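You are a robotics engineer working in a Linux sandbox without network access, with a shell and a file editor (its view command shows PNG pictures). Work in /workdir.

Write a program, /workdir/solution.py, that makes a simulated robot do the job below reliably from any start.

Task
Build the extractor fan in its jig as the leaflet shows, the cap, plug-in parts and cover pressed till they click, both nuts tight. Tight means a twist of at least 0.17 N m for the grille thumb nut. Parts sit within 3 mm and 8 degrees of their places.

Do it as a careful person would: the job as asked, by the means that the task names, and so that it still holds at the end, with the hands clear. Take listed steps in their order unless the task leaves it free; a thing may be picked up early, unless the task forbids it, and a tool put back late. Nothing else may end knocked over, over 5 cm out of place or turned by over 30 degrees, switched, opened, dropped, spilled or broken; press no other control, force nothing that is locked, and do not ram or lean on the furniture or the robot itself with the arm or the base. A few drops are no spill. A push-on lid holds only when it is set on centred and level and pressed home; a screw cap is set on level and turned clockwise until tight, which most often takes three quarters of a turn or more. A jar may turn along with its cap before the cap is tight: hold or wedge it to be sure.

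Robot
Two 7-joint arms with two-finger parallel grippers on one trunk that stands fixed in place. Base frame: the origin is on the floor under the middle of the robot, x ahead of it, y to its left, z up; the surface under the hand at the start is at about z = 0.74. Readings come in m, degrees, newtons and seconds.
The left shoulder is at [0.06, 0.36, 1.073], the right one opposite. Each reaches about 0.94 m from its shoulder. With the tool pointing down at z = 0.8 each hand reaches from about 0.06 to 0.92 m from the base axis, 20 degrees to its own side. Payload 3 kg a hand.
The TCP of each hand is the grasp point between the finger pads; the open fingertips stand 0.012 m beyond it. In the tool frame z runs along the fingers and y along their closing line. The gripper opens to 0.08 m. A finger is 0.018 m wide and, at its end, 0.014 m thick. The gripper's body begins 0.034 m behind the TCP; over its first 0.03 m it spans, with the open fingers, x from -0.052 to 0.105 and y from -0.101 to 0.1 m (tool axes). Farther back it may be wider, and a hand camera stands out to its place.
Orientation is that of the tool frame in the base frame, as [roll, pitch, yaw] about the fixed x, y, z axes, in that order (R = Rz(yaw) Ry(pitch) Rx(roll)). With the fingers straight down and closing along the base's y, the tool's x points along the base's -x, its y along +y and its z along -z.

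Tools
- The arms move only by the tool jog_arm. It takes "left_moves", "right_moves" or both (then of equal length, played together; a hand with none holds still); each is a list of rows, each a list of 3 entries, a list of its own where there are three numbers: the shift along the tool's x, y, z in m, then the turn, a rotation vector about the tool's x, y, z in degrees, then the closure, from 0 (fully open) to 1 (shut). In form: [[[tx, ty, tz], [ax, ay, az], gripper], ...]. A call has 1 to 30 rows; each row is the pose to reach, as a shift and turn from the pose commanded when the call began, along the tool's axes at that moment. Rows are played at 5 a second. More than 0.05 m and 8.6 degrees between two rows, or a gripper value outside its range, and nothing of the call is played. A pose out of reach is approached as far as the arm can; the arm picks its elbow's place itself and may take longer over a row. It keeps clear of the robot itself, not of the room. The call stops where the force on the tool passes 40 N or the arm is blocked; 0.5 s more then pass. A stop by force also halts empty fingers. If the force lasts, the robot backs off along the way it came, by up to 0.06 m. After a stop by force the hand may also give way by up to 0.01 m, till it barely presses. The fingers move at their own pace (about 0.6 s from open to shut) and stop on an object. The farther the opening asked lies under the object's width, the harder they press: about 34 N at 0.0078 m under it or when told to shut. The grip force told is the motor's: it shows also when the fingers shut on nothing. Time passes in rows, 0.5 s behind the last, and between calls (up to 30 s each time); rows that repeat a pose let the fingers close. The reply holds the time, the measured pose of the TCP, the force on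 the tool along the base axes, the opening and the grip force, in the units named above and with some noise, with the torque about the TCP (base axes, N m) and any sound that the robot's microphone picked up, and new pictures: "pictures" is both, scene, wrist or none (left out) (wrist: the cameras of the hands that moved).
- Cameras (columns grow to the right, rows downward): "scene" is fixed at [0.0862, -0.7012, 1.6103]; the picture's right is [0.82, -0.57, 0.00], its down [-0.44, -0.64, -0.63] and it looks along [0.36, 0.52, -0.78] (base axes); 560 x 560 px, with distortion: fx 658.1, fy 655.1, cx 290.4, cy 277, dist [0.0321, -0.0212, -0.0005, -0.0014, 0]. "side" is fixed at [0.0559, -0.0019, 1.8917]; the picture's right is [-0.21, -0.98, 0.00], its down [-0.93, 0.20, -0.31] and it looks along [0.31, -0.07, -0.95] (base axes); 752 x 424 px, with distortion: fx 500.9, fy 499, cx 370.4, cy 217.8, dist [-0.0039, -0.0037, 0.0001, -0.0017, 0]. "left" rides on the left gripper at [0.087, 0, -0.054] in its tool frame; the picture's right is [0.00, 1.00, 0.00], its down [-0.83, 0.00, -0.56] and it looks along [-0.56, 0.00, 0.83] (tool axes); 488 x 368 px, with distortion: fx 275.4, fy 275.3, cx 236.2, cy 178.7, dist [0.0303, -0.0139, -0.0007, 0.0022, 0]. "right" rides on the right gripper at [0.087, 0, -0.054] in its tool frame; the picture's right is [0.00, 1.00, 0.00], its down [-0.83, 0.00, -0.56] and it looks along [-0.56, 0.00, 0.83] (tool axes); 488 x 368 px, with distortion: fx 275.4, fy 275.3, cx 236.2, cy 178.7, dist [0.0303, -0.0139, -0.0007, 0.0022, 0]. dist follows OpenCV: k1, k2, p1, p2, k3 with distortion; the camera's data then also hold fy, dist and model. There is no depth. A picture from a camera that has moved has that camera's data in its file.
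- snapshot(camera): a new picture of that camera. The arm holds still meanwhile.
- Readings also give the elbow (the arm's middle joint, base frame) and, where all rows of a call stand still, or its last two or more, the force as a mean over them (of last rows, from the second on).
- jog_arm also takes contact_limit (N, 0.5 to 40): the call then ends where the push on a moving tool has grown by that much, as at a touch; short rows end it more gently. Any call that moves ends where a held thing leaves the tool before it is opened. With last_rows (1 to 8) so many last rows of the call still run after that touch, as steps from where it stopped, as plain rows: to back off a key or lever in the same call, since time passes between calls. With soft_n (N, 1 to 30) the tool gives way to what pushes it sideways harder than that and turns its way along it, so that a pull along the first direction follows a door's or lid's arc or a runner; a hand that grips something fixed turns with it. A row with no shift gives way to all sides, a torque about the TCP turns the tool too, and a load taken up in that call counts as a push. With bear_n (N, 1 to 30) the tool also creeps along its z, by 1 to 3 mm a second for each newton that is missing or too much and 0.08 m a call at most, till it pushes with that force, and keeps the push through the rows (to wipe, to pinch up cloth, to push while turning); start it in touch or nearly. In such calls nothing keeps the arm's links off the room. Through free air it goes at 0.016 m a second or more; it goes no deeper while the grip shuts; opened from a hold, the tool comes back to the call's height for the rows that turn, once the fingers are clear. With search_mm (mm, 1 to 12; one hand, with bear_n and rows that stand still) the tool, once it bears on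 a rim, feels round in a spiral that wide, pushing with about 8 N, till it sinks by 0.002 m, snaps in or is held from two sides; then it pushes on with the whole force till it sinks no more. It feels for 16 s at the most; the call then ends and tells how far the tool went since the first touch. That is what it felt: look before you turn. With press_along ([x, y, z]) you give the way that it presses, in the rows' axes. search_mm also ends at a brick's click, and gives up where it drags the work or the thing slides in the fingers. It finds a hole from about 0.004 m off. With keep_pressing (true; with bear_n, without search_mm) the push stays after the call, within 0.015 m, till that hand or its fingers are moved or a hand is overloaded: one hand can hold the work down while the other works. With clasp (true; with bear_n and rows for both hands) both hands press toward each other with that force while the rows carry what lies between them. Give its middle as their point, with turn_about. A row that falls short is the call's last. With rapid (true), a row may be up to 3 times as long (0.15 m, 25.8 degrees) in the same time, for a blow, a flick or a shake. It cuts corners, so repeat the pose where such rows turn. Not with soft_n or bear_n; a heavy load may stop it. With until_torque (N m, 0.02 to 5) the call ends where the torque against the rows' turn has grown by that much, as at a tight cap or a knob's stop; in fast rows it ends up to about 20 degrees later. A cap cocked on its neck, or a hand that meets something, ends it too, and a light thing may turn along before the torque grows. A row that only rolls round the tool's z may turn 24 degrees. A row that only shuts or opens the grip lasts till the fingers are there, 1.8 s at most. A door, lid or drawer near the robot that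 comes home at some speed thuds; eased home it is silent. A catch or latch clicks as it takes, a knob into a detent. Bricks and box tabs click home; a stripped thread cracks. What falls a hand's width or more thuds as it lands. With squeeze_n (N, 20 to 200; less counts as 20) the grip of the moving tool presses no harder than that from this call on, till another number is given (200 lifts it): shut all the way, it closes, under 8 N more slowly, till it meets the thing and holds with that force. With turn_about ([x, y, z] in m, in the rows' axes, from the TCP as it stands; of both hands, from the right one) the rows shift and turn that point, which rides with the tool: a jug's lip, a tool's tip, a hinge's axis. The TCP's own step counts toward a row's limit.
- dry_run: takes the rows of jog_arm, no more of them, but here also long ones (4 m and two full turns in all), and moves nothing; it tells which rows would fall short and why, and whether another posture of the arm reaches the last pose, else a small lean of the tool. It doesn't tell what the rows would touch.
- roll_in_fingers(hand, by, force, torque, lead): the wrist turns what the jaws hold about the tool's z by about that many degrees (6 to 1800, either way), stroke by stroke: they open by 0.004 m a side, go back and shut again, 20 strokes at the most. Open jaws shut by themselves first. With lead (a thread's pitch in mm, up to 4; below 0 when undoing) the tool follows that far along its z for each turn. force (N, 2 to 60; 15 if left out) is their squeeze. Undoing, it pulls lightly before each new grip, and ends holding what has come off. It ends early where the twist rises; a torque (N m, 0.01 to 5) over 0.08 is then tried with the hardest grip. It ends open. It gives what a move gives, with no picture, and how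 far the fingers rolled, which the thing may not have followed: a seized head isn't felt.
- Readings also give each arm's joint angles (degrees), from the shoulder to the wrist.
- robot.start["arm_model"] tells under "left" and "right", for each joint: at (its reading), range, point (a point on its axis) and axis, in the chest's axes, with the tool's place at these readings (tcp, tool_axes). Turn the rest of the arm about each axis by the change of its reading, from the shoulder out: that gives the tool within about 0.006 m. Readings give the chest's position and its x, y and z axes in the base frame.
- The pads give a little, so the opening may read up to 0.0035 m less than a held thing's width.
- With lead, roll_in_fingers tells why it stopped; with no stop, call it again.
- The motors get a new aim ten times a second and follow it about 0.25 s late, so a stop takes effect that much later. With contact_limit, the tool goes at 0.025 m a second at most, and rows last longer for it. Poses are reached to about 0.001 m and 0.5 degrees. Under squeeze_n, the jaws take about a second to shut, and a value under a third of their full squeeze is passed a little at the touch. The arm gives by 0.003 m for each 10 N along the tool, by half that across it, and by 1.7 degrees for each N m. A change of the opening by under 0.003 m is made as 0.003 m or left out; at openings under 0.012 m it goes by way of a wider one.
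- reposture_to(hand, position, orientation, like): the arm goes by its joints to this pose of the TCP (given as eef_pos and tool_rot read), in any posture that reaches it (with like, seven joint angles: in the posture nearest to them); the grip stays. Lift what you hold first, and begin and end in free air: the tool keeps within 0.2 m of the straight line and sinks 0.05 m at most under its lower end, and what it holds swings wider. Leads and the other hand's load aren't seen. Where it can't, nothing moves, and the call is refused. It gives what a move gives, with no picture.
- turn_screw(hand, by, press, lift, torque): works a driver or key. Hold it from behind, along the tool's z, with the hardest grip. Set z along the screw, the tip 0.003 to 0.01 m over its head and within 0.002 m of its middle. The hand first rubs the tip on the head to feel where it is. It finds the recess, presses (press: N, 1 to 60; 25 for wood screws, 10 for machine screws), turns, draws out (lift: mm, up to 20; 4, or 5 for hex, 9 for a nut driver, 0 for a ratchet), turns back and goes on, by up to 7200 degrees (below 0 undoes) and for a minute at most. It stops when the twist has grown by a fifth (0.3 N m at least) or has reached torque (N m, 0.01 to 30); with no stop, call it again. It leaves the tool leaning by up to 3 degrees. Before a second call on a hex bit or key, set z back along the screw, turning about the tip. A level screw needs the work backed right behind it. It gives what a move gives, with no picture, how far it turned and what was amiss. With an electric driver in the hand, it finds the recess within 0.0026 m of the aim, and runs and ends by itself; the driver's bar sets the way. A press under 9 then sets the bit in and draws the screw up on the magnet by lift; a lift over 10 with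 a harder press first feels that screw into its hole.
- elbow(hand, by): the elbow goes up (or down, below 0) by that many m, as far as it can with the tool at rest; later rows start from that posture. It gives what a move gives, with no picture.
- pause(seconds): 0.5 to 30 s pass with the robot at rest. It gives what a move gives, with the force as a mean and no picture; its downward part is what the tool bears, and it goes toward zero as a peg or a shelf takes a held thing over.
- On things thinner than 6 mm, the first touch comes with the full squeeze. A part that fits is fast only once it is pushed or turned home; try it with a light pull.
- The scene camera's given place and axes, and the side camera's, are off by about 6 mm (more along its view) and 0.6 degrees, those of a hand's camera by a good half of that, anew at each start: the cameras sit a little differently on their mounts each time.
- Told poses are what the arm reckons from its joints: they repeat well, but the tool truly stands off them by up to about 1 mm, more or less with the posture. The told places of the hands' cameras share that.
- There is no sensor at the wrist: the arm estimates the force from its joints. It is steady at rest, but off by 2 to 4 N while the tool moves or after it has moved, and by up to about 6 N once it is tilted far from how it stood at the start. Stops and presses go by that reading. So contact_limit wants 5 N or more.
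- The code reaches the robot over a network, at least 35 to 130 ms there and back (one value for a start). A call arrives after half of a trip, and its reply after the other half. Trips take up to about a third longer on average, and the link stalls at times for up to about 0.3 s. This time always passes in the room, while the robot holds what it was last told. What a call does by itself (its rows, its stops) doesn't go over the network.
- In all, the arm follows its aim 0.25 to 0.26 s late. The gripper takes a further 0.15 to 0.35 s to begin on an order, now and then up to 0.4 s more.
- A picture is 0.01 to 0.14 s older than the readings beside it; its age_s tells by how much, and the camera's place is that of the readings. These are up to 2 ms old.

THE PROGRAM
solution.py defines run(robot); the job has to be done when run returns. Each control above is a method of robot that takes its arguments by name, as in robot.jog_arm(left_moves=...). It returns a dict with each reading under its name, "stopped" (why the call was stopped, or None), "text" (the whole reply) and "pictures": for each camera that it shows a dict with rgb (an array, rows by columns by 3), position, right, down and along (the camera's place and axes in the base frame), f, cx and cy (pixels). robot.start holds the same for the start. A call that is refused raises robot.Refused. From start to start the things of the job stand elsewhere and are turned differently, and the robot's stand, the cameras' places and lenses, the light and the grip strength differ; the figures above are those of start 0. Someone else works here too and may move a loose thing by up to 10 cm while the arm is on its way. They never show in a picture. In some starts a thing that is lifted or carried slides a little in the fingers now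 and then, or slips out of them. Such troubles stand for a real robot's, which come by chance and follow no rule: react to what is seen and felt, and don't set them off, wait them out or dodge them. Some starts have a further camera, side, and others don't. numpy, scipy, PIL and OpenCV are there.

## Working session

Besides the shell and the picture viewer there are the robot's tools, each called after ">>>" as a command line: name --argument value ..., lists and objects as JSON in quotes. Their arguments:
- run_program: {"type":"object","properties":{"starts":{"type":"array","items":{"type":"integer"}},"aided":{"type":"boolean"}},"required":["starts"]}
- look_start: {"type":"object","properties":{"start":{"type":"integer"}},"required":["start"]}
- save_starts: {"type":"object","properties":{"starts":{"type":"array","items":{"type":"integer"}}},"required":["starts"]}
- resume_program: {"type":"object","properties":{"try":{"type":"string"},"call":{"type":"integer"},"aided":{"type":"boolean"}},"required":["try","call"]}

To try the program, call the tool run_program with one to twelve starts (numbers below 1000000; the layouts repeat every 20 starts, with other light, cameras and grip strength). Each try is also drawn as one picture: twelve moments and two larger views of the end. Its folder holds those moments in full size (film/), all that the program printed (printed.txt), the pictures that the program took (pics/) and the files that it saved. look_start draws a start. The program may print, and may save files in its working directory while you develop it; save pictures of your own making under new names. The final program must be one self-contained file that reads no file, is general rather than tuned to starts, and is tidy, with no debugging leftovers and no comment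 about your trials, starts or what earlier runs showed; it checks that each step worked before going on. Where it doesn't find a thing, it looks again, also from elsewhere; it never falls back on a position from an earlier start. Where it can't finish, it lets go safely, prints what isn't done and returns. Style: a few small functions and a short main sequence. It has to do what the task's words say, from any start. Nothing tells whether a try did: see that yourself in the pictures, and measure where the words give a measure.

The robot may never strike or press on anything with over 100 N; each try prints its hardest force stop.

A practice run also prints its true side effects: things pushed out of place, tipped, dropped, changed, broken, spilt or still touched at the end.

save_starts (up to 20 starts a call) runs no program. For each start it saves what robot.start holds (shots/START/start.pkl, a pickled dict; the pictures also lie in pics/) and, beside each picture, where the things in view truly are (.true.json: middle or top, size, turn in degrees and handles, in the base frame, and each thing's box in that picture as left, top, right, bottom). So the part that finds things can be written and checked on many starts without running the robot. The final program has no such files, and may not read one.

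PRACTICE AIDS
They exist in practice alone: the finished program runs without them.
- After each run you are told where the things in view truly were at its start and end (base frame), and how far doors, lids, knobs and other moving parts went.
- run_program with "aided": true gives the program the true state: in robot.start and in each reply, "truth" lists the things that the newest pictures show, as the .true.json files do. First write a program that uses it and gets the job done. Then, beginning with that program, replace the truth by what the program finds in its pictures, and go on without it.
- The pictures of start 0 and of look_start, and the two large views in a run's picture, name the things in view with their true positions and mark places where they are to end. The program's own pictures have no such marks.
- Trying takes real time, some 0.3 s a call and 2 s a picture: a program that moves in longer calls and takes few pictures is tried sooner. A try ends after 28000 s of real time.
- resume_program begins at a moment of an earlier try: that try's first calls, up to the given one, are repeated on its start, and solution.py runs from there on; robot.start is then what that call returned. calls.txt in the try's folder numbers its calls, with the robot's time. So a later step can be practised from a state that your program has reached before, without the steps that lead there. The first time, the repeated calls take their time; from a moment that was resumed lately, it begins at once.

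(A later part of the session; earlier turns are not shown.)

>>> run_program --starts '[148,149,150,151,152,153,154,155,156,157,158,159]' --aided true

```text
start 148: the program ran to its end; ended at 1246 s after 540 calls; force stops 0; side effects: none; picture: runs/031_start148/film.png
truly, at the start (base frame, m): fan motor middle [0.545, 0.227, 0.775], turned 18.0 degrees; fan impeller middle [0.325, 0.222, 0.753], turned 45.0 degrees; capacitor middle [0.511, -0.156, 0.753], turned -58.0 degrees; grille spacer middle [0.36, -0.332, 0.755], turned 58.0 degrees; grille spacer middle [0.329, 0.015, 0.755], turned 17.0 degrees; fan grille middle [0.412, 0.409, 0.749], turned -2.0 degrees; shaft cap middle [0.456, 0.22, 0.747], turned -117.0 degrees; timer module middle [0.509, -0.344, 0.748], turned -157.0 degrees; damp sensor middle [0.304, -0.261, 0.748], turned -169.0 degrees; terminal block middle [0.339, 0.104, 0.747], turned 137.0 degrees; wiring cover middle [0.63, -0.031, 0.756], turned 11.0 degrees; grille thumb nut middle [0.299, -0.023, 0.747], turned 173.0 degrees; grille thumb nut middle [0.326, -0.082, 0.747], turned 164.0 degrees; fan housing middle [0.495, 0.05, 0.807], turned -90.0 degrees; extractor fan leaflet middle [0.811, 0.079, 0.873], turned -82.0 degrees
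truly, at the end (base frame, m): fan motor middle [0.495, 0.075, 0.797], turned -27.0 degrees; fan impeller middle [0.496, 0.076, 0.81], turned 33.0 degrees; capacitor middle [0.51, -0.019, 0.826], turned -121.0 degrees; grille spacer middle [0.447, 0.125, 0.828], turned 90.0 degrees; grille spacer middle [0.545, 0.026, 0.828], turned 79.0 degrees; fan grille middle [0.496, 0.075, 0.852], turned -90.0 degrees; shaft cap middle [0.495, 0.075, 0.83], turned -132.0 degrees; timer module middle [0.451, -0.019, 0.825], turned -90.0 degrees; damp sensor middle [0.48, -0.019, 0.825], turned -92.0 degrees; terminal block middle [0.541, -0.019, 0.825], turned 90.0 degrees; wiring cover middle [0.496, -0.019, 0.829], turned 90.0 degrees; grille thumb nut middle [0.446, 0.124, 0.855], turned -170.0 degrees; grille thumb nut middle [0.545, 0.026, 0.855], turned 165.0 degrees

start 149: the program ran to its end; ended at 1930 s after 988 calls; force stops 0; side effects: none; picture: runs/031_start149/film.png
truly, at the start (base frame, m): fan motor middle [0.397, 0.22, 0.775], turned 67.0 degrees; fan impeller middle [0.452, 0.118, 0.753], turned 171.0 degrees; capacitor middle [0.569, -0.192, 0.753], turned 17.0 degrees; grille spacer middle [0.569, -0.283, 0.755], turned 48.0 degrees; grille spacer middle [0.507, -0.382, 0.755], turned -70.0 degrees; fan grille middle [0.524, 0.314, 0.749], turned -48.0 degrees; shaft cap middle [0.726, -0.095, 0.747], turned 61.0 degrees; timer module middle [0.787, -0.413, 0.748], turned -169.0 degrees; damp sensor middle [0.711, -0.317, 0.748], turned -140.0 degrees; terminal block middle [0.42, 0.004, 0.747], turned -25.0 degrees; wiring cover middle [0.517, -0.267, 0.756], turned -4.0 degrees; grille thumb nut middle [0.463, -0.166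, 0.747], turned 121.0 degrees; grille thumb nut middle [0.429, -0.351, 0.747], turned -158.0 degrees; fan housing middle [0.595, -0.05, 0.807], turned -90.0 degrees
truly, at the end (base frame, m): fan motor middle [0.595, -0.024, 0.797], turned 34.0 degrees; fan impeller middle [0.595, -0.025, 0.81], turned 178.0 degrees; capacitor middle [0.541, -0.177, 0.749], turned 109.0 degrees; grille spacer middle [0.569, -0.283, 0.755], turned 48.0 degrees; grille spacer middle [0.507, -0.382, 0.755], turned -70.0 degrees; fan grille middle [0.524, 0.314, 0.749], turned -48.0 degrees; shaft cap middle [0.595, -0.024, 0.83], turned 52.0 degrees; timer module middle [0.55, -0.119, 0.825], turned -91.0 degrees; damp sensor middle [0.579, -0.119, 0.825], turned -178.0 degrees; terminal block middle [0.64, -0.119, 0.824], turned 91.0 degrees; wiring cover middle [0.515, -0.267, 0.756], turned -2.0 degrees; grille thumb nut middle [0.463, -0.166, 0.747], turned 121.0 degrees; grille thumb nut middle [0.429, -0.351, 0.747], turned -158.0 degrees
Trying again: the impeller slipped out of the fingers.
Trying again: the damp sensor slipped out of the fingers.
Trying again: the damp sensor slipped out of the fingers.
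Trying again: the damp sensor slipped out of the fingers.
Trying again: the hand met something on its way to the damp sensor.
Trying again: no hand gets at the capacitor.
Trying again: no hand gets at the capacitor.
Trying again: the capacitor is not where it was.
Trying again: no hand gets at the capacitor.
Trying again: no hand gets at the capacitor.
Trying again: no hand gets at the capacitor.
Trying again: no hand gets at the capacitor.
Trying again: no hand gets at the capacitor.
Trying again: no hand gets at the capacitor.
Trying again: the capacitor is not where it was.
Stopped: the capacitor is not where it was. Not fitted: capacitor, wiring cover, spacer, spacer, grille, thumb nut, thumb nut.

start 150: the program ran to its end; ended at 1316 s after 562 calls; force stops 0; side effects: none; picture: runs/031_start150/film.png
truly, at the start (base frame, m): fan motor middle [0.519, 0.265, 0.775], turned -55.0 degrees; fan impeller middle [0.408, 0.189, 0.753], turned 135.0 degrees; capacitor middle [0.392, 0.048, 0.753], turned -86.0 degrees; grille spacer middle [0.726, -0.358, 0.755], turned 109.0 degrees; grille spacer middle [0.419, -0.346, 0.755], turned 43.0 degrees; fan grille middle [0.703, 0.303, 0.749], turned 46.0 degrees; shaft cap middle [0.354, 0.069, 0.747], turned 73.0 degrees; timer module middle [0.48, -0.182, 0.748], turned 38.0 degrees; damp sensor middle [0.355, -0.231, 0.748], turned 26.0 degrees; terminal block middle [0.482, -0.374, 0.747], turned 9.0 degrees; wiring cover middle [0.564, -0.239, 0.756], turned 176.0 degrees; grille thumb nut middle [0.396, -0.275, 0.747], turned 30.0 degrees; grille thumb nut middle [0.665, -0.096, 0.747], turned 10.0 degrees; fan housing middle [0.545, 0.0, 0.807], turned -90.0 degrees; extractor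 fan leaflet middle [0.84, -0.054, 0.873], turned -81.0 degrees
truly, at the end (base frame, m): fan motor middle [0.545, 0.026, 0.797], turned -79.0 degrees; fan impeller middle [0.545, 0.026, 0.81], turned 133.0 degrees; capacitor middle [0.559, -0.069, 0.826], turned -86.0 degrees; grille spacer middle [0.593, -0.024, 0.828], turned 134.0 degrees; grille spacer middle [0.497, 0.075, 0.828], turned 90.0 degrees; fan grille middle [0.545, 0.025, 0.852], turned 89.0 degrees; shaft cap middle [0.545, 0.026, 0.83], turned 88.0 degrees; timer module middle [0.499, -0.069, 0.825], turned 89.0 degrees; damp sensor middle [0.528, -0.069, 0.825], turned -2.0 degrees; terminal block middle [0.589, -0.069, 0.825], turned 89.0 degrees; wiring cover middle [0.544, -0.069, 0.829], turned 90.0 degrees; grille thumb nut middle [0.496, 0.074, 0.855], turned 48.0 degrees; grille thumb nut middle [0.594, -0.024, 0.855], turned 1.0 degrees
Trying again: the motor is not where it was.

start 151: the program ran to its end; ended at 1439 s after 604 calls; force stops 0; side effects: none; picture: runs/031_start151/film.png
truly, at the start (base frame, m): fan motor middle [0.499, 0.196, 0.775], turned -89.0 degrees; fan impeller middle [0.32, -0.01, 0.753], turned -121.0 degrees; capacitor middle [0.4, -0.4, 0.753], turned 100.0 degrees; grille spacer middle [0.591, -0.239, 0.755], turned -58.0 degrees; grille spacer middle [0.362, -0.328, 0.755], turned 68.0 degrees; fan grille middle [0.357, 0.256, 0.749], turned -96.0 degrees; shaft cap middle [0.489, 0.336, 0.747], turned 68.0 degrees; timer module middle [0.427, -0.209, 0.748], turned 40.0 degrees; damp sensor middle [0.47, -0.138, 0.748], turned -20.0 degrees; terminal block middle [0.594, -0.149, 0.747], turned 73.0 degrees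; wiring cover middle [0.614, -0.385, 0.756], turned -99.0 degrees; grille thumb nut middle [0.371, -0.136, 0.747], turned 129.0 degrees; grille thumb nut middle [0.527, -0.19, 0.747], turned 59.0 degrees; fan housing middle [0.495, 0.0, 0.807], turned -90.0 degrees; extractor fan leaflet middle [0.787, -0.071, 0.873], turned -92.0 degrees
truly, at the end (base frame, m): fan motor middle [0.496, 0.025, 0.797], turned -146.0 degrees; fan impeller middle [0.496, 0.025, 0.81], turned -104.0 degrees; capacitor middle [0.51, -0.069, 0.826], turned 145.0 degrees; grille spacer middle [0.545, -0.023, 0.828], turned -45.0 degrees; grille spacer middle [0.447, 0.074, 0.828], turned 90.0 degrees; fan grille middle [0.496, 0.026, 0.852], turned -90.0 degrees; shaft cap middle [0.496, 0.025, 0.83], turned 38.0 degrees; timer module middle [0.451, -0.069, 0.825], turned 90.0 degrees; damp sensor middle [0.48, -0.069, 0.825], turned -90.0 degrees; terminal block middle [0.541, -0.068, 0.825], turned -91.0 degrees; wiring cover middle [0.496, -0.069, 0.829], turned -90.0 degrees; grille thumb nut middle [0.446, 0.074, 0.855], turned 129.0 degrees; grille thumb nut middle [0.544, -0.023, 0.855], turned 64.0 degrees
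Trying again: the damp sensor slipped out of the fingers.
Trying again: the terminal block is not where it was.

start 152: the program ran to its end; ended at 1032 s after 461 calls; force stops 0; side effects: none; picture: runs/031_start152/film.png
truly, at the start (base frame, m): fan motor middle [0.457, 0.115, 0.775], turned 130.0 degrees; fan impeller middle [0.454, 0.273, 0.753], turned -109.0 degrees; capacitor middle [0.357, -0.262, 0.753], turned -64.0 degrees; grille spacer middle [0.478, -0.303, 0.755], turned -93.0 degrees; grille spacer middle [0.633, -0.45, 0.755], turned 99.0 degrees; fan grille middle [0.619, 0.243, 0.749], turned 172.0 degrees; shaft cap middle [0.671, -0.018, 0.747], turned -52.0 degrees; timer module middle [0.397, -0.019, 0.748], turned 92.0 degrees; damp sensor middle [0.415, -0.234, 0.748], turned -139.0 degrees; terminal block middle [0.479, -0.238, 0.747], turned 53.0 degrees; wiring cover middle [0.724, -0.268, 0.756], turned -88.0 degrees; grille thumb nut middle [0.552, -0.217, 0.747], turned 116.0 degrees; grille thumb nut middle [0.436, -0.385, 0.747], turned 30.0 degrees; fan housing middle [0.545, -0.05, 0.807], turned -90.0 degrees; extractor fan leaflet middle [0.822, 0.045, 0.873], turned -91.0 degrees
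truly, at the end (base frame, m): fan motor middle [0.546, -0.024, 0.797], turned 79.0 degrees; fan impeller middle [0.546, -0.025, 0.81], turned -137.0 degrees; capacitor middle [0.357, -0.262, 0.753], turned -64.0 degrees; grille spacer middle [0.478, -0.303, 0.755], turned -93.0 degrees; grille spacer middle [0.633, -0.45, 0.755], turned 99.0 degrees; fan grille middle [0.619, 0.243, 0.749], turned 172.0 degrees; shaft cap middle [0.671, -0.018, 0.747], turned -52.0 degrees; timer module middle [0.397, -0.019, 0.748], turned 92.0 degrees; damp sensor middle [0.415, -0.234, 0.748], turned -139.0 degrees; terminal block middle [0.479, -0.238, 0.747], turned 53.0 degrees; wiring cover middle [0.724, -0.268, 0.756], turned -88.0 degrees; grille thumb nut middle [0.552, -0.217, 0.747], turned 116.0 degrees; grille thumb nut middle [0.436, -0.385, 0.747], turned 30.0 degrees
Trying again: the motor is not where it was.
Trying again: the shaft cap was not found.
Trying again: the shaft cap was not found.
Trying again: the shaft cap was not found.
Trying again: the shaft cap was not found.
Trying again: the shaft cap was not found.
Trying again: the shaft cap was not found.
Trying again: the shaft cap was not found.
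Trying again: the shaft cap was not found.
Trying again: the shaft cap was not found.
Trying again: the shaft cap was not found.
Stopped: the shaft cap was not found. Not fitted: shaft cap, damp sensor, timer module, terminal block, capacitor, wiring cover, spacer, spacer, grille, thumb nut, thumb nut.

start 153: the program ran to its end; ended at 1353 s after 600 calls; force stops 0; side effects: none; picture: runs/031_start153/film.png
truly, at the start (base frame, m): fan motor middle [0.548, 0.112, 0.775], turned 54.0 degrees; fan impeller middle [0.421, 0.385, 0.753], turned -145.0 degrees; capacitor middle [0.309, -0.387, 0.753], turned -130.0 degrees; grille spacer middle [0.403, -0.31, 0.755], turned -169.0 degrees; grille spacer middle [0.311, -0.073, 0.755], turned -144.0 degrees; fan grille middle [0.584, 0.301, 0.749], turned -161.0 degrees; shaft cap middle [0.516, 0.193, 0.747], turned -154.0 degrees; timer module middle [0.609, -0.299, 0.748], turned -5.0 degrees; damp sensor middle [0.602, -0.216, 0.748], turned 53.0 degrees; terminal block middle [0.424, -0.221, 0.747], turned -118.0 degrees; wiring cover middle [0.416, -0.39, 0.756], turned -63.0 degrees; grille thumb nut middle [0.557, -0.316, 0.747], turned -4.0 degrees; grille thumb nut middle [0.613, -0.153, 0.747], turned 76.0 degrees; fan housing middle [0.495, -0.05, 0.807], turned -90.0 degrees; extractor fan leaflet middle [0.768, -0.118, 0.873], turned -92.0 degrees
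truly, at the end (base frame, m): fan motor middle [0.495, -0.025, 0.797], turned -8.0 degrees; fan impeller middle [0.495, -0.025, 0.81], turned 180.0 degrees; capacitor middle [0.508, -0.119, 0.826], turned -100.0 degrees; grille spacer middle [0.447, 0.024, 0.828], turned -154.0 degrees; grille spacer middle [0.544, -0.074, 0.828], turned -94.0 degrees; fan grille middle [0.495, -0.025, 0.852], turned 89.0 degrees; shaft cap middle [0.495, -0.025, 0.83], turned -170.0 degrees; timer module middle [0.449, -0.119, 0.825], turned 90.0 degrees; damp sensor middle [0.478, -0.119, 0.825], turned -1.0 degrees; terminal block middle [0.539, -0.12, 0.825], turned -90.0 degrees; wiring cover middle [0.494, -0.119, 0.829], turned -90.0 degrees; grille thumb nut middle [0.544, -0.075, 0.855], turned 15.0 degrees; grille thumb nut middle [0.447, 0.024, 0.855], turned 79.0 degrees
Trying again: the impeller is not where it was.

start 154: the program ran to its end; ended at 1600 s after 703 calls; force stops 1, the hardest at 43 N; side effects: none; picture: runs/031_start154/film.png
truly, at the start (base frame, m): fan motor middle [0.372, 0.18, 0.775], turned 127.0 degrees; fan impeller middle [0.398, 0.35, 0.753], turned 102.0 degrees; capacitor middle [0.612, -0.147, 0.753], turned -6.0 degrees; grille spacer middle [0.75, -0.123, 0.755], turned -168.0 degrees; grille spacer middle [0.589, -0.256, 0.755], turned 162.0 degrees; fan grille middle [0.529, 0.279, 0.749], turned 2.0 degrees; shaft cap middle [0.4, 0.104, 0.747], turned 36.0 degrees; timer module middle [0.685, 0.014, 0.748], turned -68.0 degrees; damp sensor middle [0.743, 0.036, 0.748], turned -84.0 degrees; terminal block middle [0.537, -0.265, 0.747], turned -163.0 degrees; wiring cover middle [0.397,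 -0.316, 0.756], turned -36.0 degrees; grille thumb nut middle [0.53, -0.092, 0.747], turned 106.0 degrees; grille thumb nut middle [0.605, -0.105, 0.747], turned -120.0 degrees; fan housing middle [0.545, 0.05, 0.807], turned -90.0 degrees; extractor fan leaflet middle [0.88, -0.017, 0.873], turned -87.0 degrees
truly, at the end (base frame, m): fan motor middle [0.545, 0.076, 0.797], turned 112.0 degrees; fan impeller middle [0.545, 0.076, 0.81], turned 80.0 degrees; capacitor middle [0.559, -0.019, 0.826], turned 56.0 degrees; grille spacer middle [0.594, 0.027, 0.828], turned -92.0 degrees; grille spacer middle [0.496, 0.124, 0.828], turned -168.0 degrees; fan grille middle [0.546, 0.075, 0.852], turned -90.0 degrees; shaft cap middle [0.545, 0.076, 0.83], turned 20.0 degrees; timer module middle [0.5, -0.019, 0.825], turned -90.0 degrees; damp sensor middle [0.529, -0.019, 0.825], turned 0.0 degrees; terminal block middle [0.59, -0.019, 0.825], turned 90.0 degrees; wiring cover middle [0.545, -0.019, 0.829], turned -90.0 degrees; grille thumb nut middle [0.496, 0.124, 0.855], turned 127.0 degrees; grille thumb nut middle [0.594, 0.026, 0.855], turned -119.0 degrees
Trying again: the timer module would not go in.
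Trying again: the wiring cover is not where it was.

start 155: the program ran to its end; ended at 1374 s after 597 calls; force stops 0; side effects: none; picture: runs/031_start155/film.png
truly, at the start (base frame, m): fan motor middle [0.396, -0.104, 0.775], turned 33.0 degrees; fan impeller middle [0.441, 0.283, 0.753], turned -157.0 degrees; capacitor middle [0.407, -0.018, 0.753], turned 22.0 degrees; grille spacer middle [0.365, -0.248, 0.755], turned 8.0 degrees; grille spacer middle [0.411, -0.314, 0.755], turned 23.0 degrees; fan grille middle [0.647, 0.199, 0.749], turned 175.0 degrees; shaft cap middle [0.365, 0.147, 0.747], turned -138.0 degrees; timer module middle [0.626, -0.444, 0.748], turned -175.0 degrees; damp sensor middle [0.673, -0.317, 0.748], turned -133.0 degrees; terminal block middle [0.501, -0.231, 0.747], turned -149.0 degrees; wiring cover middle [0.589, -0.269, 0.756], turned 19.0 degrees; grille thumb nut middle [0.683, -0.185, 0.747], turned 148.0 degrees; grille thumb nut middle [0.434, -0.264, 0.747], turned -152.0 degrees; fan housing middle [0.545, -0.05, 0.807], turned -90.0 degrees; extractor fan leaflet middle [0.852, -0.13, 0.873], turned -86.0 degrees
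truly, at the end (base frame, m): fan motor middle [0.545, -0.025, 0.797], turned 52.0 degrees; fan impeller middle [0.545, -0.025, 0.81], turned 180.0 degrees; capacitor middle [0.56, -0.119, 0.826], turned 8.0 degrees; grille spacer middle [0.595, -0.074, 0.828], turned 40.0 degrees; grille spacer middle [0.496, 0.023, 0.828], turned 53.0 degrees; fan grille middle [0.545, -0.025, 0.852], turned 90.0 degrees; shaft cap middle [0.545, -0.025, 0.83], turned -169.0 degrees; timer module middle [0.501, -0.119, 0.825], turned -89.0 degrees; damp sensor middle [0.53, -0.119, 0.825], turned -179.0 degrees; terminal block middle [0.591, -0.119, 0.825], turned -91.0 degrees; wiring cover middle [0.546, -0.119, 0.829], turned 90.0 degrees; grille thumb nut middle [0.595, -0.074, 0.855], turned 79.0 degrees; grille thumb nut middle [0.496, 0.024, 0.855], turned -164.0 degrees
Trying again: the timer module is not where it was.

start 156: the program ran to its end; ended at 1204 s after 541 calls; force stops 0; side effects: none; picture: runs/031_start156/film.png
truly, at the start (base frame, m): fan motor middle [0.496, 0.163, 0.775], turned 9.0 degrees; fan impeller middle [0.594, 0.343, 0.753], turned -6.0 degrees; capacitor middle [0.567, -0.28, 0.753], turned 170.0 degrees; grille spacer middle [0.432, -0.306, 0.755], turned 74.0 degrees; grille spacer middle [0.401, -0.103, 0.755], turned 35.0 degrees; fan grille middle [0.746, 0.379, 0.749], turned 112.0 degrees; shaft cap middle [0.43, 0.088, 0.747], turned 176.0 degrees; timer module middle [0.582, -0.364, 0.748], turned -78.0 degrees; damp sensor middle [0.443, -0.191, 0.748], turned -121.0 degrees; terminal block middle [0.464, -0.103, 0.747], turned 31.0 degrees; wiring cover middle [0.811, -0.353, 0.756], turned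 150.0 degrees; grille thumb nut middle [0.707, -0.084, 0.747], turned 137.0 degrees; grille thumb nut middle [0.627, -0.231, 0.747], turned 157.0 degrees; fan housing middle [0.595, 0.0, 0.807], turned -90.0 degrees
truly, at the end (base frame, m): fan motor middle [0.595, 0.025, 0.797], turned 24.0 degrees; fan impeller middle [0.596, 0.025, 0.81], turned -45.0 degrees; capacitor middle [0.608, -0.069, 0.826], turned -174.0 degrees; grille spacer middle [0.547, 0.075, 0.828], turned 103.0 degrees; grille spacer middle [0.643, -0.024, 0.828], turned 35.0 degrees; fan grille middle [0.595, 0.025, 0.852], turned 89.0 degrees; shaft cap middle [0.595, 0.025, 0.83], turned 161.0 degrees; timer module middle [0.549, -0.068, 0.825], turned -91.0 degrees; damp sensor middle [0.578, -0.069, 0.825], turned 180.0 degrees; terminal block middle [0.639, -0.07, 0.825], turned 88.0 degrees; wiring cover middle [0.594, -0.069, 0.829], turned 89.0 degrees; grille thumb nut middle [0.547, 0.075, 0.855], turned 140.0 degrees; grille thumb nut middle [0.644, -0.025, 0.855], turned 161.0 degrees

start 157: the program ran to its end; ended at 1125 s after 483 calls; force stops 0; side effects: none; picture: runs/031_start157/film.png
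truly, at the start (base frame, m): fan motor middle [0.663, 0.098, 0.775], turned -39.0 degrees; fan impeller middle [0.434, 0.27, 0.753], turned 167.0 degrees; capacitor middle [0.58, -0.255, 0.753], turned 147.0 degrees; grille spacer middle [0.422, -0.251, 0.755], turned 47.0 degrees; grille spacer middle [0.66, -0.264, 0.755], turned -168.0 degrees; fan grille middle [0.622, 0.274, 0.749], turned 89.0 degrees; shaft cap middle [0.498, 0.127, 0.747], turned 7.0 degrees; timer module middle [0.567, -0.334, 0.748], turned 136.0 degrees; damp sensor middle [0.402, -0.438, 0.748], turned 72.0 degrees; terminal block middle [0.528, -0.447, 0.747], turned -44.0 degrees; wiring cover middle [0.62, -0.435, 0.756], turned -44.0 degrees; grille thumb nut middle [0.356, -0.072, 0.747], turned -14.0 degrees; grille thumb nut middle [0.443, -0.334, 0.747], turned -146.0 degrees; fan housing middle [0.545, -0.05, 0.807], turned -90.0 degrees; extractor fan leaflet middle [0.845, 0.027, 0.873], turned -93.0 degrees
truly, at the end (base frame, m): fan motor middle [0.546, -0.024, 0.797], turned -56.0 degrees; fan impeller middle [0.546, -0.024, 0.81], turned 136.0 degrees; capacitor middle [0.559, -0.119, 0.826], turned -168.0 degrees; grille spacer middle [0.497, 0.024, 0.828], turned 45.0 degrees; grille spacer middle [0.595, -0.074, 0.828], turned -153.0 degrees; fan grille middle [0.545, -0.025, 0.852], turned 90.0 degrees; shaft cap middle [0.546, -0.024, 0.83], turned 52.0 degrees; timer module middle [0.5, -0.119, 0.825], turned -91.0 degrees; damp sensor middle [0.529, -0.119, 0.825], turned 89.0 degrees; terminal block middle [0.59, -0.119, 0.825], turned -91.0 degrees; wiring cover middle [0.545, -0.119, 0.829], turned -90.0 degrees; grille thumb nut middle [0.594, -0.074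, 0.855], turned 22.0 degrees; grille thumb nut middle [0.497, 0.024, 0.855], turned -139.0 degrees

start 158: the program ran to its end; ended at 1176 s after 497 calls; force stops 1, the hardest at 40 N; side effects: none; picture: runs/031_start158/film.png
truly, at the start (base frame, m): fan motor middle [0.426, 0.259, 0.775], turned 114.0 degrees; fan impeller middle [0.374, 0.393, 0.753], turned 59.0 degrees; capacitor middle [0.301, -0.242, 0.753], turned -85.0 degrees; grille spacer middle [0.581, -0.097, 0.755], turned 141.0 degrees; grille spacer middle [0.395, -0.417, 0.755], turned 108.0 degrees; fan grille middle [0.57, 0.425, 0.749], turned 84.0 degrees; shaft cap middle [0.631, 0.226, 0.747], turned 111.0 degrees; timer module middle [0.353, 0.089, 0.748], turned -72.0 degrees; damp sensor middle [0.534, -0.25, 0.748], turned 151.0 degrees; terminal block middle [0.662, -0.112, 0.747], turned -127.0 degrees; wiring cover middle [0.429, -0.335, 0.756], turned -96.0 degrees; grille thumb nut middle [0.629, -0.051, 0.747], turned -71.0 degrees; grille thumb nut middle [0.353, -0.139, 0.747], turned -84.0 degrees; fan housing middle [0.495, 0.05, 0.807], turned -90.0 degrees; extractor fan leaflet middle [0.806, 0.168, 0.873], turned -101.0 degrees
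truly, at the end (base frame, m): fan motor middle [0.495, 0.075, 0.797], turned 53.0 degrees; fan impeller middle [0.496, 0.075, 0.81], turned 12.0 degrees; capacitor middle [0.509, -0.019, 0.826], turned -55.0 degrees; grille spacer middle [0.544, 0.026, 0.828], turned 135.0 degrees; grille spacer middle [0.446, 0.125, 0.828], turned 168.0 degrees; fan grille middle [0.495, 0.076, 0.852], turned 90.0 degrees; shaft cap middle [0.495, 0.075, 0.83], turned 95.0 degrees; timer module middle [0.449, -0.018, 0.825], turned -90.0 degrees; damp sensor middle [0.478, -0.019, 0.825], turned 179.0 degrees; terminal block middle [0.539, -0.019, 0.825], turned 89.0 degrees; wiring cover middle [0.494, -0.019, 0.829], turned -90.0 degrees; grille thumb nut middle [0.544, 0.026, 0.855], turned -140.0 degrees; grille thumb nut middle [0.446, 0.125, 0.855], turned -82.0 degrees

start 159: the program ran to its end; ended at 1303 s after 547 calls; force stops 0; side effects: none; picture: runs/031_start159/film.png
truly, at the start (base frame, m): fan motor middle [0.685, 0.222, 0.775], turned 50.0 degrees; fan impeller middle [0.598, 0.357, 0.753], turned -128.0 degrees; capacitor middle [0.527, -0.193, 0.753], turned 174.0 degrees; grille spacer middle [0.808, -0.079, 0.755], turned -149.0 degrees; grille spacer middle [0.511, -0.12, 0.755], turned 142.0 degrees; fan grille middle [0.808, 0.381, 0.749], turned -9.0 degrees; shaft cap middle [0.458, 0.0, 0.747], turned -55.0 degrees; timer module middle [0.577, -0.33, 0.748], turned -140.0 degrees; damp sensor middle [0.468, -0.363, 0.748], turned -103.0 degrees; terminal block middle [0.582, -0.136, 0.747], turned -166.0 degrees; wiring cover middle [0.707, -0.174, 0.756], turned 27.0 degrees; grille thumb nut middle [0.504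, -0.284, 0.747], turned 80.0 degrees; grille thumb nut middle [0.596, -0.391, 0.747], turned -63.0 degrees; fan housing middle [0.645, 0.05, 0.807], turned -90.0 degrees
truly, at the end (base frame, m): fan motor middle [0.645, 0.075, 0.797], turned -11.0 degrees; fan impeller middle [0.645, 0.075, 0.81], turned -158.0 degrees; capacitor middle [0.66, -0.019, 0.826], turned -170.0 degrees; grille spacer middle [0.695, 0.026, 0.828], turned -135.0 degrees; grille spacer middle [0.596, 0.124, 0.828], turned 158.0 degrees; fan grille middle [0.646, 0.075, 0.852], turned -90.0 degrees; shaft cap middle [0.645, 0.075, 0.83], turned -39.0 degrees; timer module middle [0.601, -0.019, 0.825], turned -90.0 degrees; damp sensor middle [0.63, -0.019, 0.825], turned 0.0 degrees; terminal block middle [0.691, -0.019, 0.825], turned 90.0 degrees; wiring cover middle [0.646, -0.019, 0.829], turned 91.0 degrees; grille thumb nut middle [0.694, 0.026, 0.855], turned 82.0 degrees; grille thumb nut middle [0.596, 0.124, 0.855], turned -26.0 degrees
Trying again: the motor slipped out of the fingers.
```

```bash
cd /workdir && wc -l src/* && cat src/a_geometry.py src/b_models.py
```

```text
  115 src/a_geometry.py
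  152 src/b_models.py
  169 src/c_vision.py
  163 src/d_search.py
  180 src/e_arm.py
  124 src/f_room.py
  118 src/g_looking.py
  209 src/h_handling.py
  123 src/i_fitting.py
 1353 total
"""Builds the extractor fan in its jig, in the order of the leaflet.

The hand cameras find the housing and the parts by fitting the outlines of simple models to
their pictures. The hands move over a height map of what was found, and each part is measured
in the fingers, set in, pressed or screwed home and then gauged.
"""
from collections import namedtuple
from contextlib import suppress
from copy import copy
from dataclasses import dataclass
from functools import cached_property, lru_cache
from itertools import cycle, product, takewhile

import cv2
import numpy as np
from numpy.linalg import inv, norm
from scipy.optimize import linear_sum_assignment, minimize
from scipy.spatial.transform import Rotation

MM = 0.001
TABLE = 0.74


class Setback(Exception):
    """A step went wrong in a way that looking again and retrying may mend."""


class Stuck(Exception):
    """The job cannot go on."""


# ---------------------------------------------------------------- poses and shapes

def pose(position=(0, 0, 0), roll=0.0, pitch=0.0, yaw=0.0):
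    T = np.eye(4)
    T[:3, :3] = Rotation.from_euler("xyz", [roll, pitch, yaw], degrees=True).as_matrix()
    T[:3, 3] = position
    return T


def shift(x=0.0, y=0.0, z=0.0):
    return pose((x, y, z))


def tool(position=(0, 0, 0), yaw=0.0, pitch=0.0):
    """A hand that points down, with its camera looking toward yaw. Pitch raises the camera."""
    return pose(position, 0, pitch + 180, yaw)


def nudged(T, x):
    """T shifted by x[:3] and turned about its origin by x[3:] (degrees), in the outer axes."""
    T = T.copy()
    T[:3, :3] = Rotation.from_rotvec(x[3:6], degrees=True).as_matrix() @ T[:3, :3]
    T[:3, 3] += x[:3]
    return T


def raised(T, height):
    return shift(z=max(height - T[2, 3], 0)) @ T


def carry(T, points):
    return np.asarray(points) @ T[:3, :3].T + T[:3, 3]


def heading(v):
    return np.degrees(np.arctan2(v[1], v[0]))


def yaw_of(T):
    """The yaw of a hand's pose."""
    return heading(T[:, 1]) - 90


def pitch_of(T):
    return np.degrees(np.arcsin(T[2, 0]))


def rotation_vector(T):
    return Rotation.from_matrix(T[:3, :3]).as_rotvec(degrees=True)


def alike(A, B):
    return norm((A - B)[:3, 3]) < 8 * MM and norm(rotation_vector(A @ inv(B))) < 10


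def wrap(angle, period=360):
    return (angle + period / 2) % period - period / 2


def cylinder(r, *heights, x=0, y=0):
    """Corner points in metres, from sizes in millimetres; one height gives a flat disc."""
    a = np.linspace(0, 2 * np.pi, 24 if r < 15 else 60, endpoint=False)
    return MM * np.array([(x + r * c, y + r * s, z) for z in heights for c, s in zip(np.cos(a), np.sin(a))])


def box(a, b, *heights, x=0, y=0):
    return MM * np.array([(x + i * a / 2, y + j * b / 2, z) for z in heights for i in (-1, 1) for j in (-1, 1)])


def lattice(x0, x1, y0, y1, *heights):
    """Points that fill rectangles at those heights, 8 mm apart at most."""
    xs, ys = (np.linspace(a, b, int(abs(b - a) / 8) + 2) for a, b in ((x0, x1), (y0, y1)))
    return MM * np.array(list(product(xs, ys, heights)))


# A convex piece of a model. Its outline is lighter or darker inside than outside (tone), or just
# differs, or is not looked for. It hides the outlines of pieces on its own or a lower layer.
# A flat piece shows only from the side that it faces.
Shape = namedtuple("Shape", "points tone layer facing", defaults=[1])
LIGHT, DARK, DIFFERS, UNSEEN = 1, -1, 0, None


def unseen(shapes):
    return [shape._replace(tone=UNSEEN) for shape in shapes]


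# ---------------------------------------------------------------- the fan, the leaflet and the hand

@dataclass(eq=False)
class Kind:
    """A kind of part, modelled as fitted, with its foot at the origin. Lengths are in millimetres."""
    name: str
    shapes: list
    tint: tuple          # log red and blue over green, and log brightness over the table's; or several such
    seats: list          # its foot's places in the housing's frame
    entry: float         # how far over its seat it may first touch
    grip: tuple          # the TCP's height over its foot, and its width there
    push: float          # newtons with which it is pressed home
    clicks: bool = False
    bore: float = 0      # the fingertips straddle so much when they press on its top
    period: float = 0    # the turn in degrees after which it is the same again; 0 if round
    spins: tuple = (0, 180)  # yaws of the hand over the seat that leave the fingers room
    rests: tuple = (0,)  # pitches at which it can rest on the table, the most usual first
    lettered: bool = False

    @cached_property
    def points(self):
        return np.concatenate([np.zeros((1, 3)), *(shape.points for shape in self.shapes)])

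    @cached_property
    def size(self):
        return np.ptp(self.points, axis=0)

    @property
    def ways(self):
        """Turns about its x after which it looks the same but for its lettering."""
        return list(range(0, 360, 90 if self.size[1] > 0.02 else 180)) if self.lettered else [0]


def place(x, y, z, yaw=0):
    return pose(MM * np.array([x, y, z]), yaw=yaw)


def plug_in(name, depth, width, tint, x):
    core = box(depth - 1.8, width - 1.8, 0, 24)
    shapes = [Shape(np.r_[box(depth, width, 0.9, 23.1), core], DIFFERS, 0), Shape(box(depth, width, 23.1), DIFFERS, 1), Shape(core[4:], DIFFERS, 1)]
    return Kind(name, shapes, tint, [place(x, -69, 0)], 6.5, (24, width), 30,
                clicks=True, period=90 if depth == width else 180, rests=(90, 0), lettered=True)


# The housing's frame lies in the middle of its plate, with the row of sockets along x at -y.
PLATE = 73 * MM
STUDS = [(49, -24), (-49, 74)]
HOUSING = [Shape(box(144, 200, 7), LIGHT, 0),
           Shape(cylinder(47.85, 0, y=25), DARK, 1),
           Shape(cylinder(12.3, 0, 9.3, x=14.1, y=-69), DARK, 1),
           *[Shape(box(a + 6.6, b + 6.6, 0, 6.5, x=x, y=-69), DARK, 1) for a, b, x in ((16, 24, -45), (16, 16, -16), (14, 26, 45.1))],
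           *[Shape(cylinder(3, 0, 50, x=x, y=y), DIFFERS, 2) for x, y in STUDS]]
STUD_TIPS = [Shape(cylinder(3, 38, 50, x=x, y=y), DIFFERS, 0) for x, y in STUDS]
JIG = [Shape(points, UNSEEN, -1) for points in (box(180, 238, -73, -63), box(170, 92, -73, 7), box(102, 228, -73, 7), box(146, 202, -73, 7))]
LEAFLET = [Shape(box(6, 420, 0, 8.25 * (k + 1), x=6 * k + 3), UNSEEN, 0) for k in range(32)]

MOTOR = Kind("motor", [Shape(cylinder(19.8, 1, 35.5), DIFFERS, 0), Shape(cylinder(20.1, 36), DIFFERS, 1), Shape(cylinder(3, 36, 70), DIFFERS, 2)],
             (0.03, -0.12, -0.25), [place(0, 25, -51)], 17, (60, 6), 12, rests=(0, 90))
IMPELLER = Kind("impeller", [Shape(cylinder(43, 2, 15), UNSEEN, 0), Shape(cylinder(14.8, 24.6), DIFFERS, 1), Shape(cylinder(3.3, 25.2), DARK, 2)],
                (-0.6, 0.48, -0.5), [place(0, 25, -15.5)], 34.5, (29.5, 28), 30, bore=9)
CAP = Kind("shaft cap", [Shape(np.r_[cylinder(9.6, 0), cylinder(9.9, 9.3), cylinder(8.4, 12.3), cylinder(5, 14)], DARK, 0),
                         Shape(cylinder(9.6, 0), DIFFERS, 1, -1), Shape(cylinder(4, 0), DARK, 2, -1)],
           (-0.04, -0.18, -1.7), [place(0, 25, 10)], 9, (15, 19), 30, clicks=True, rests=(0, 90, 180))
SENSOR = plug_in("damp sensor", 16, 16, (0.14, -1.15, 0.6), -16)
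TIMER = plug_in("timer module", 16, 24, (-0.7, -0.76, 0), -45)
TERMINAL = plug_in("terminal block", 14, 26, (0.72, -0.76, 0.1), 45.1)
CAPACITOR = Kind("capacitor", [Shape(np.r_[cylinder(9, 1.2, 25.4), cylinder(7.8, 0, 26.6)], DIFFERS, 0), Shape(cylinder(7.2, 27.4), LIGHT, 1)],
                 ((0.08, 0.14, -0.45), (0.36, 0.55, -1)), [place(13.9, -69, 0)], 9.3, (27, 17), 30, rests=(0, 90, 180))
COVER = Kind("wiring cover", [Shape(box(119.5, 39.6, 0, 32), DIFFERS, 0), Shape(box(119.5, 39.6, 32), DIFFERS, 1)],
             (0, -0.07, 0.2), [place(0, -69, 0)], 27, (27, 40), 30, clicks=True, period=180)
SPACER = Kind("spacer", [Shape(cylinder(7.7, 0, 30), DARK, 0)],
              (-0.08, -0.15, -1.9), [place(x, y, 0) for x, y in STUDS], 50, (33, 14.5), 8, bore=8, spins=(90, -90), rests=(0, 90))
EARS = (69.3, -69.3)
GRILLE = Kind("grille", [Shape(cylinder(55, 0, 4.9), DIFFERS, 0), Shape(cylinder(50.3, 4.9), DARK, 1), Shape(cylinder(45.5, 4.9), LIGHT, 2),
                         Shape(box(130, 12, 4.9), LIGHT, 0), Shape(box(100, 3.6, 4.9), LIGHT, 3),
                         Shape(cylinder(17, 4.9, 17.2), UNSEEN, 4), Shape(cylinder(17, 17.2), DIFFERS, 5), Shape(cylinder(15, 18), UNSEEN, -1),
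                         *[Shape(cylinder(r, 4.9, x=x), tone, layer) for x in EARS for r, tone, layer in ((8.9, LIGHT, 0), (3.6, DARK, 1))]],
              (0.07, -0.11, 0.55), [place(0, 25, 30, yaw=-45)], 20, (19.5, 33), 8, period=180, spins=(0, 180, 30, -30, 150, 210))
NUT = Kind("thumb nut", [Shape(np.r_[cylinder(6.8, 0), cylinder(12.1, 4.5, 13)], DIFFERS, 0), Shape(cylinder(12.2, 13.4), DIFFERS, 1),
                         Shape(cylinder(3.4, 14), DARK, 2), Shape(cylinder(12.2, 5), DIFFERS, 1, -1),
                         Shape(cylinder(6.9, 0.2), DIFFERS, 2, -1), Shape(cylinder(3.1, 0.2), DARK, 3, -1)],
           (0.04, -0.15, 0.35), [place(x, y, 35) for x, y in STUDS], 15, (15.5, 24), 6, bore=9, spins=(90, -90), rests=(0, 90, 180))
KINDS = [MOTOR, IMPELLER, CAP, SENSOR, TIMER, TERMINAL, CAPACITOR, COVER, SPACER, GRILLE, NUT]
LOOKALIKES = {CAP: [SPACER], SPACER: [CAP]}
STEPS = [(kind, seat) for kind in KINDS for seat in kind.seats]


def fingers(width):
    """What the fingers hide from their camera, in the tool's frame."""
    half = width / MM / 2
    return [Shape(points, UNSEEN, 0) for s in (1, -1) for points in (
        box(19, 16, -9, 12.5, y=s * (half + 7.5)), np.r_[box(19, 10, -5, y=s * (half + 11)), box(24, 22, -26, -45, y=s * (half + 17))])]


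LENS = MM * np.array([87, 0, -54])
GRIPPER = np.concatenate([lattice(-20, 20, -101, 101, -35), lattice(-26, 26, -101, 101, -55), lattice(-32, 32, -101, 101, -80, -115),
                          lattice(-53, -30, -16, 16, -49, -67, -85), lattice(75, 101, -13, 13, -51), lattice(25, 114, -13, 13, -74, -95),
                          cylinder(50, -115), cylinder(65, -160, -200, -240, -280), cylinder(30, -115, -160, y=62)])


@lru_cache
def hand_points(width):
    """The bulk of the hand at that opening, in the tool's frame."""
    half = width / MM / 2
    finger = np.r_[lattice(-9, 9, half, half + 14, 12, -8), lattice(-11, 11, half + 8, half + 26, -25)]
    return np.r_[GRIPPER, finger, finger * [1, -1, 1]]


@dataclass(eq=False)
class Thing:
    kind: Kind
    pose: np.ndarray

    @property
    def body(self):
        return self.pose, self.kind.shapes

    @property
    def middle(self):
        return carry(self.pose, [0, 0, self.kind.size[2] / 2])

    @property
    def upright(self):
        return self.pose[2, 2] > 0.9

    @property
    def inverted(self):
        return bool(self.pose[2, 2] < -0.9)

    @property
    def directed(self):
        """False if a turn on the spot makes no difference."""
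        return bool(self.kind.period or abs(self.pose[2, 2]) < 0.9)


def moved(thing, x):
    """The thing shifted by x[:3] and turned about its middle by x[3:]."""
    return Thing(thing.kind, nudged(shift(*thing.middle), x) @ shift(*-thing.middle) @ thing.pose)


def rolled(thing, angle):
    """The thing turned about its middle, round its own x."""
    return moved(thing, np.r_[0, 0, 0, angle * thing.pose[:3, 0]])


def resting(kind, turn, spot):
    """A thing, turned as given, that rests on the table with its middle over the spot."""
    thing = Thing(kind, turn.copy())
    thing.pose[:3, 3] += [*(spot[:2] - thing.middle[:2]), TABLE - carry(thing.pose, kind.points)[:, 2].min()]
    return thing
```

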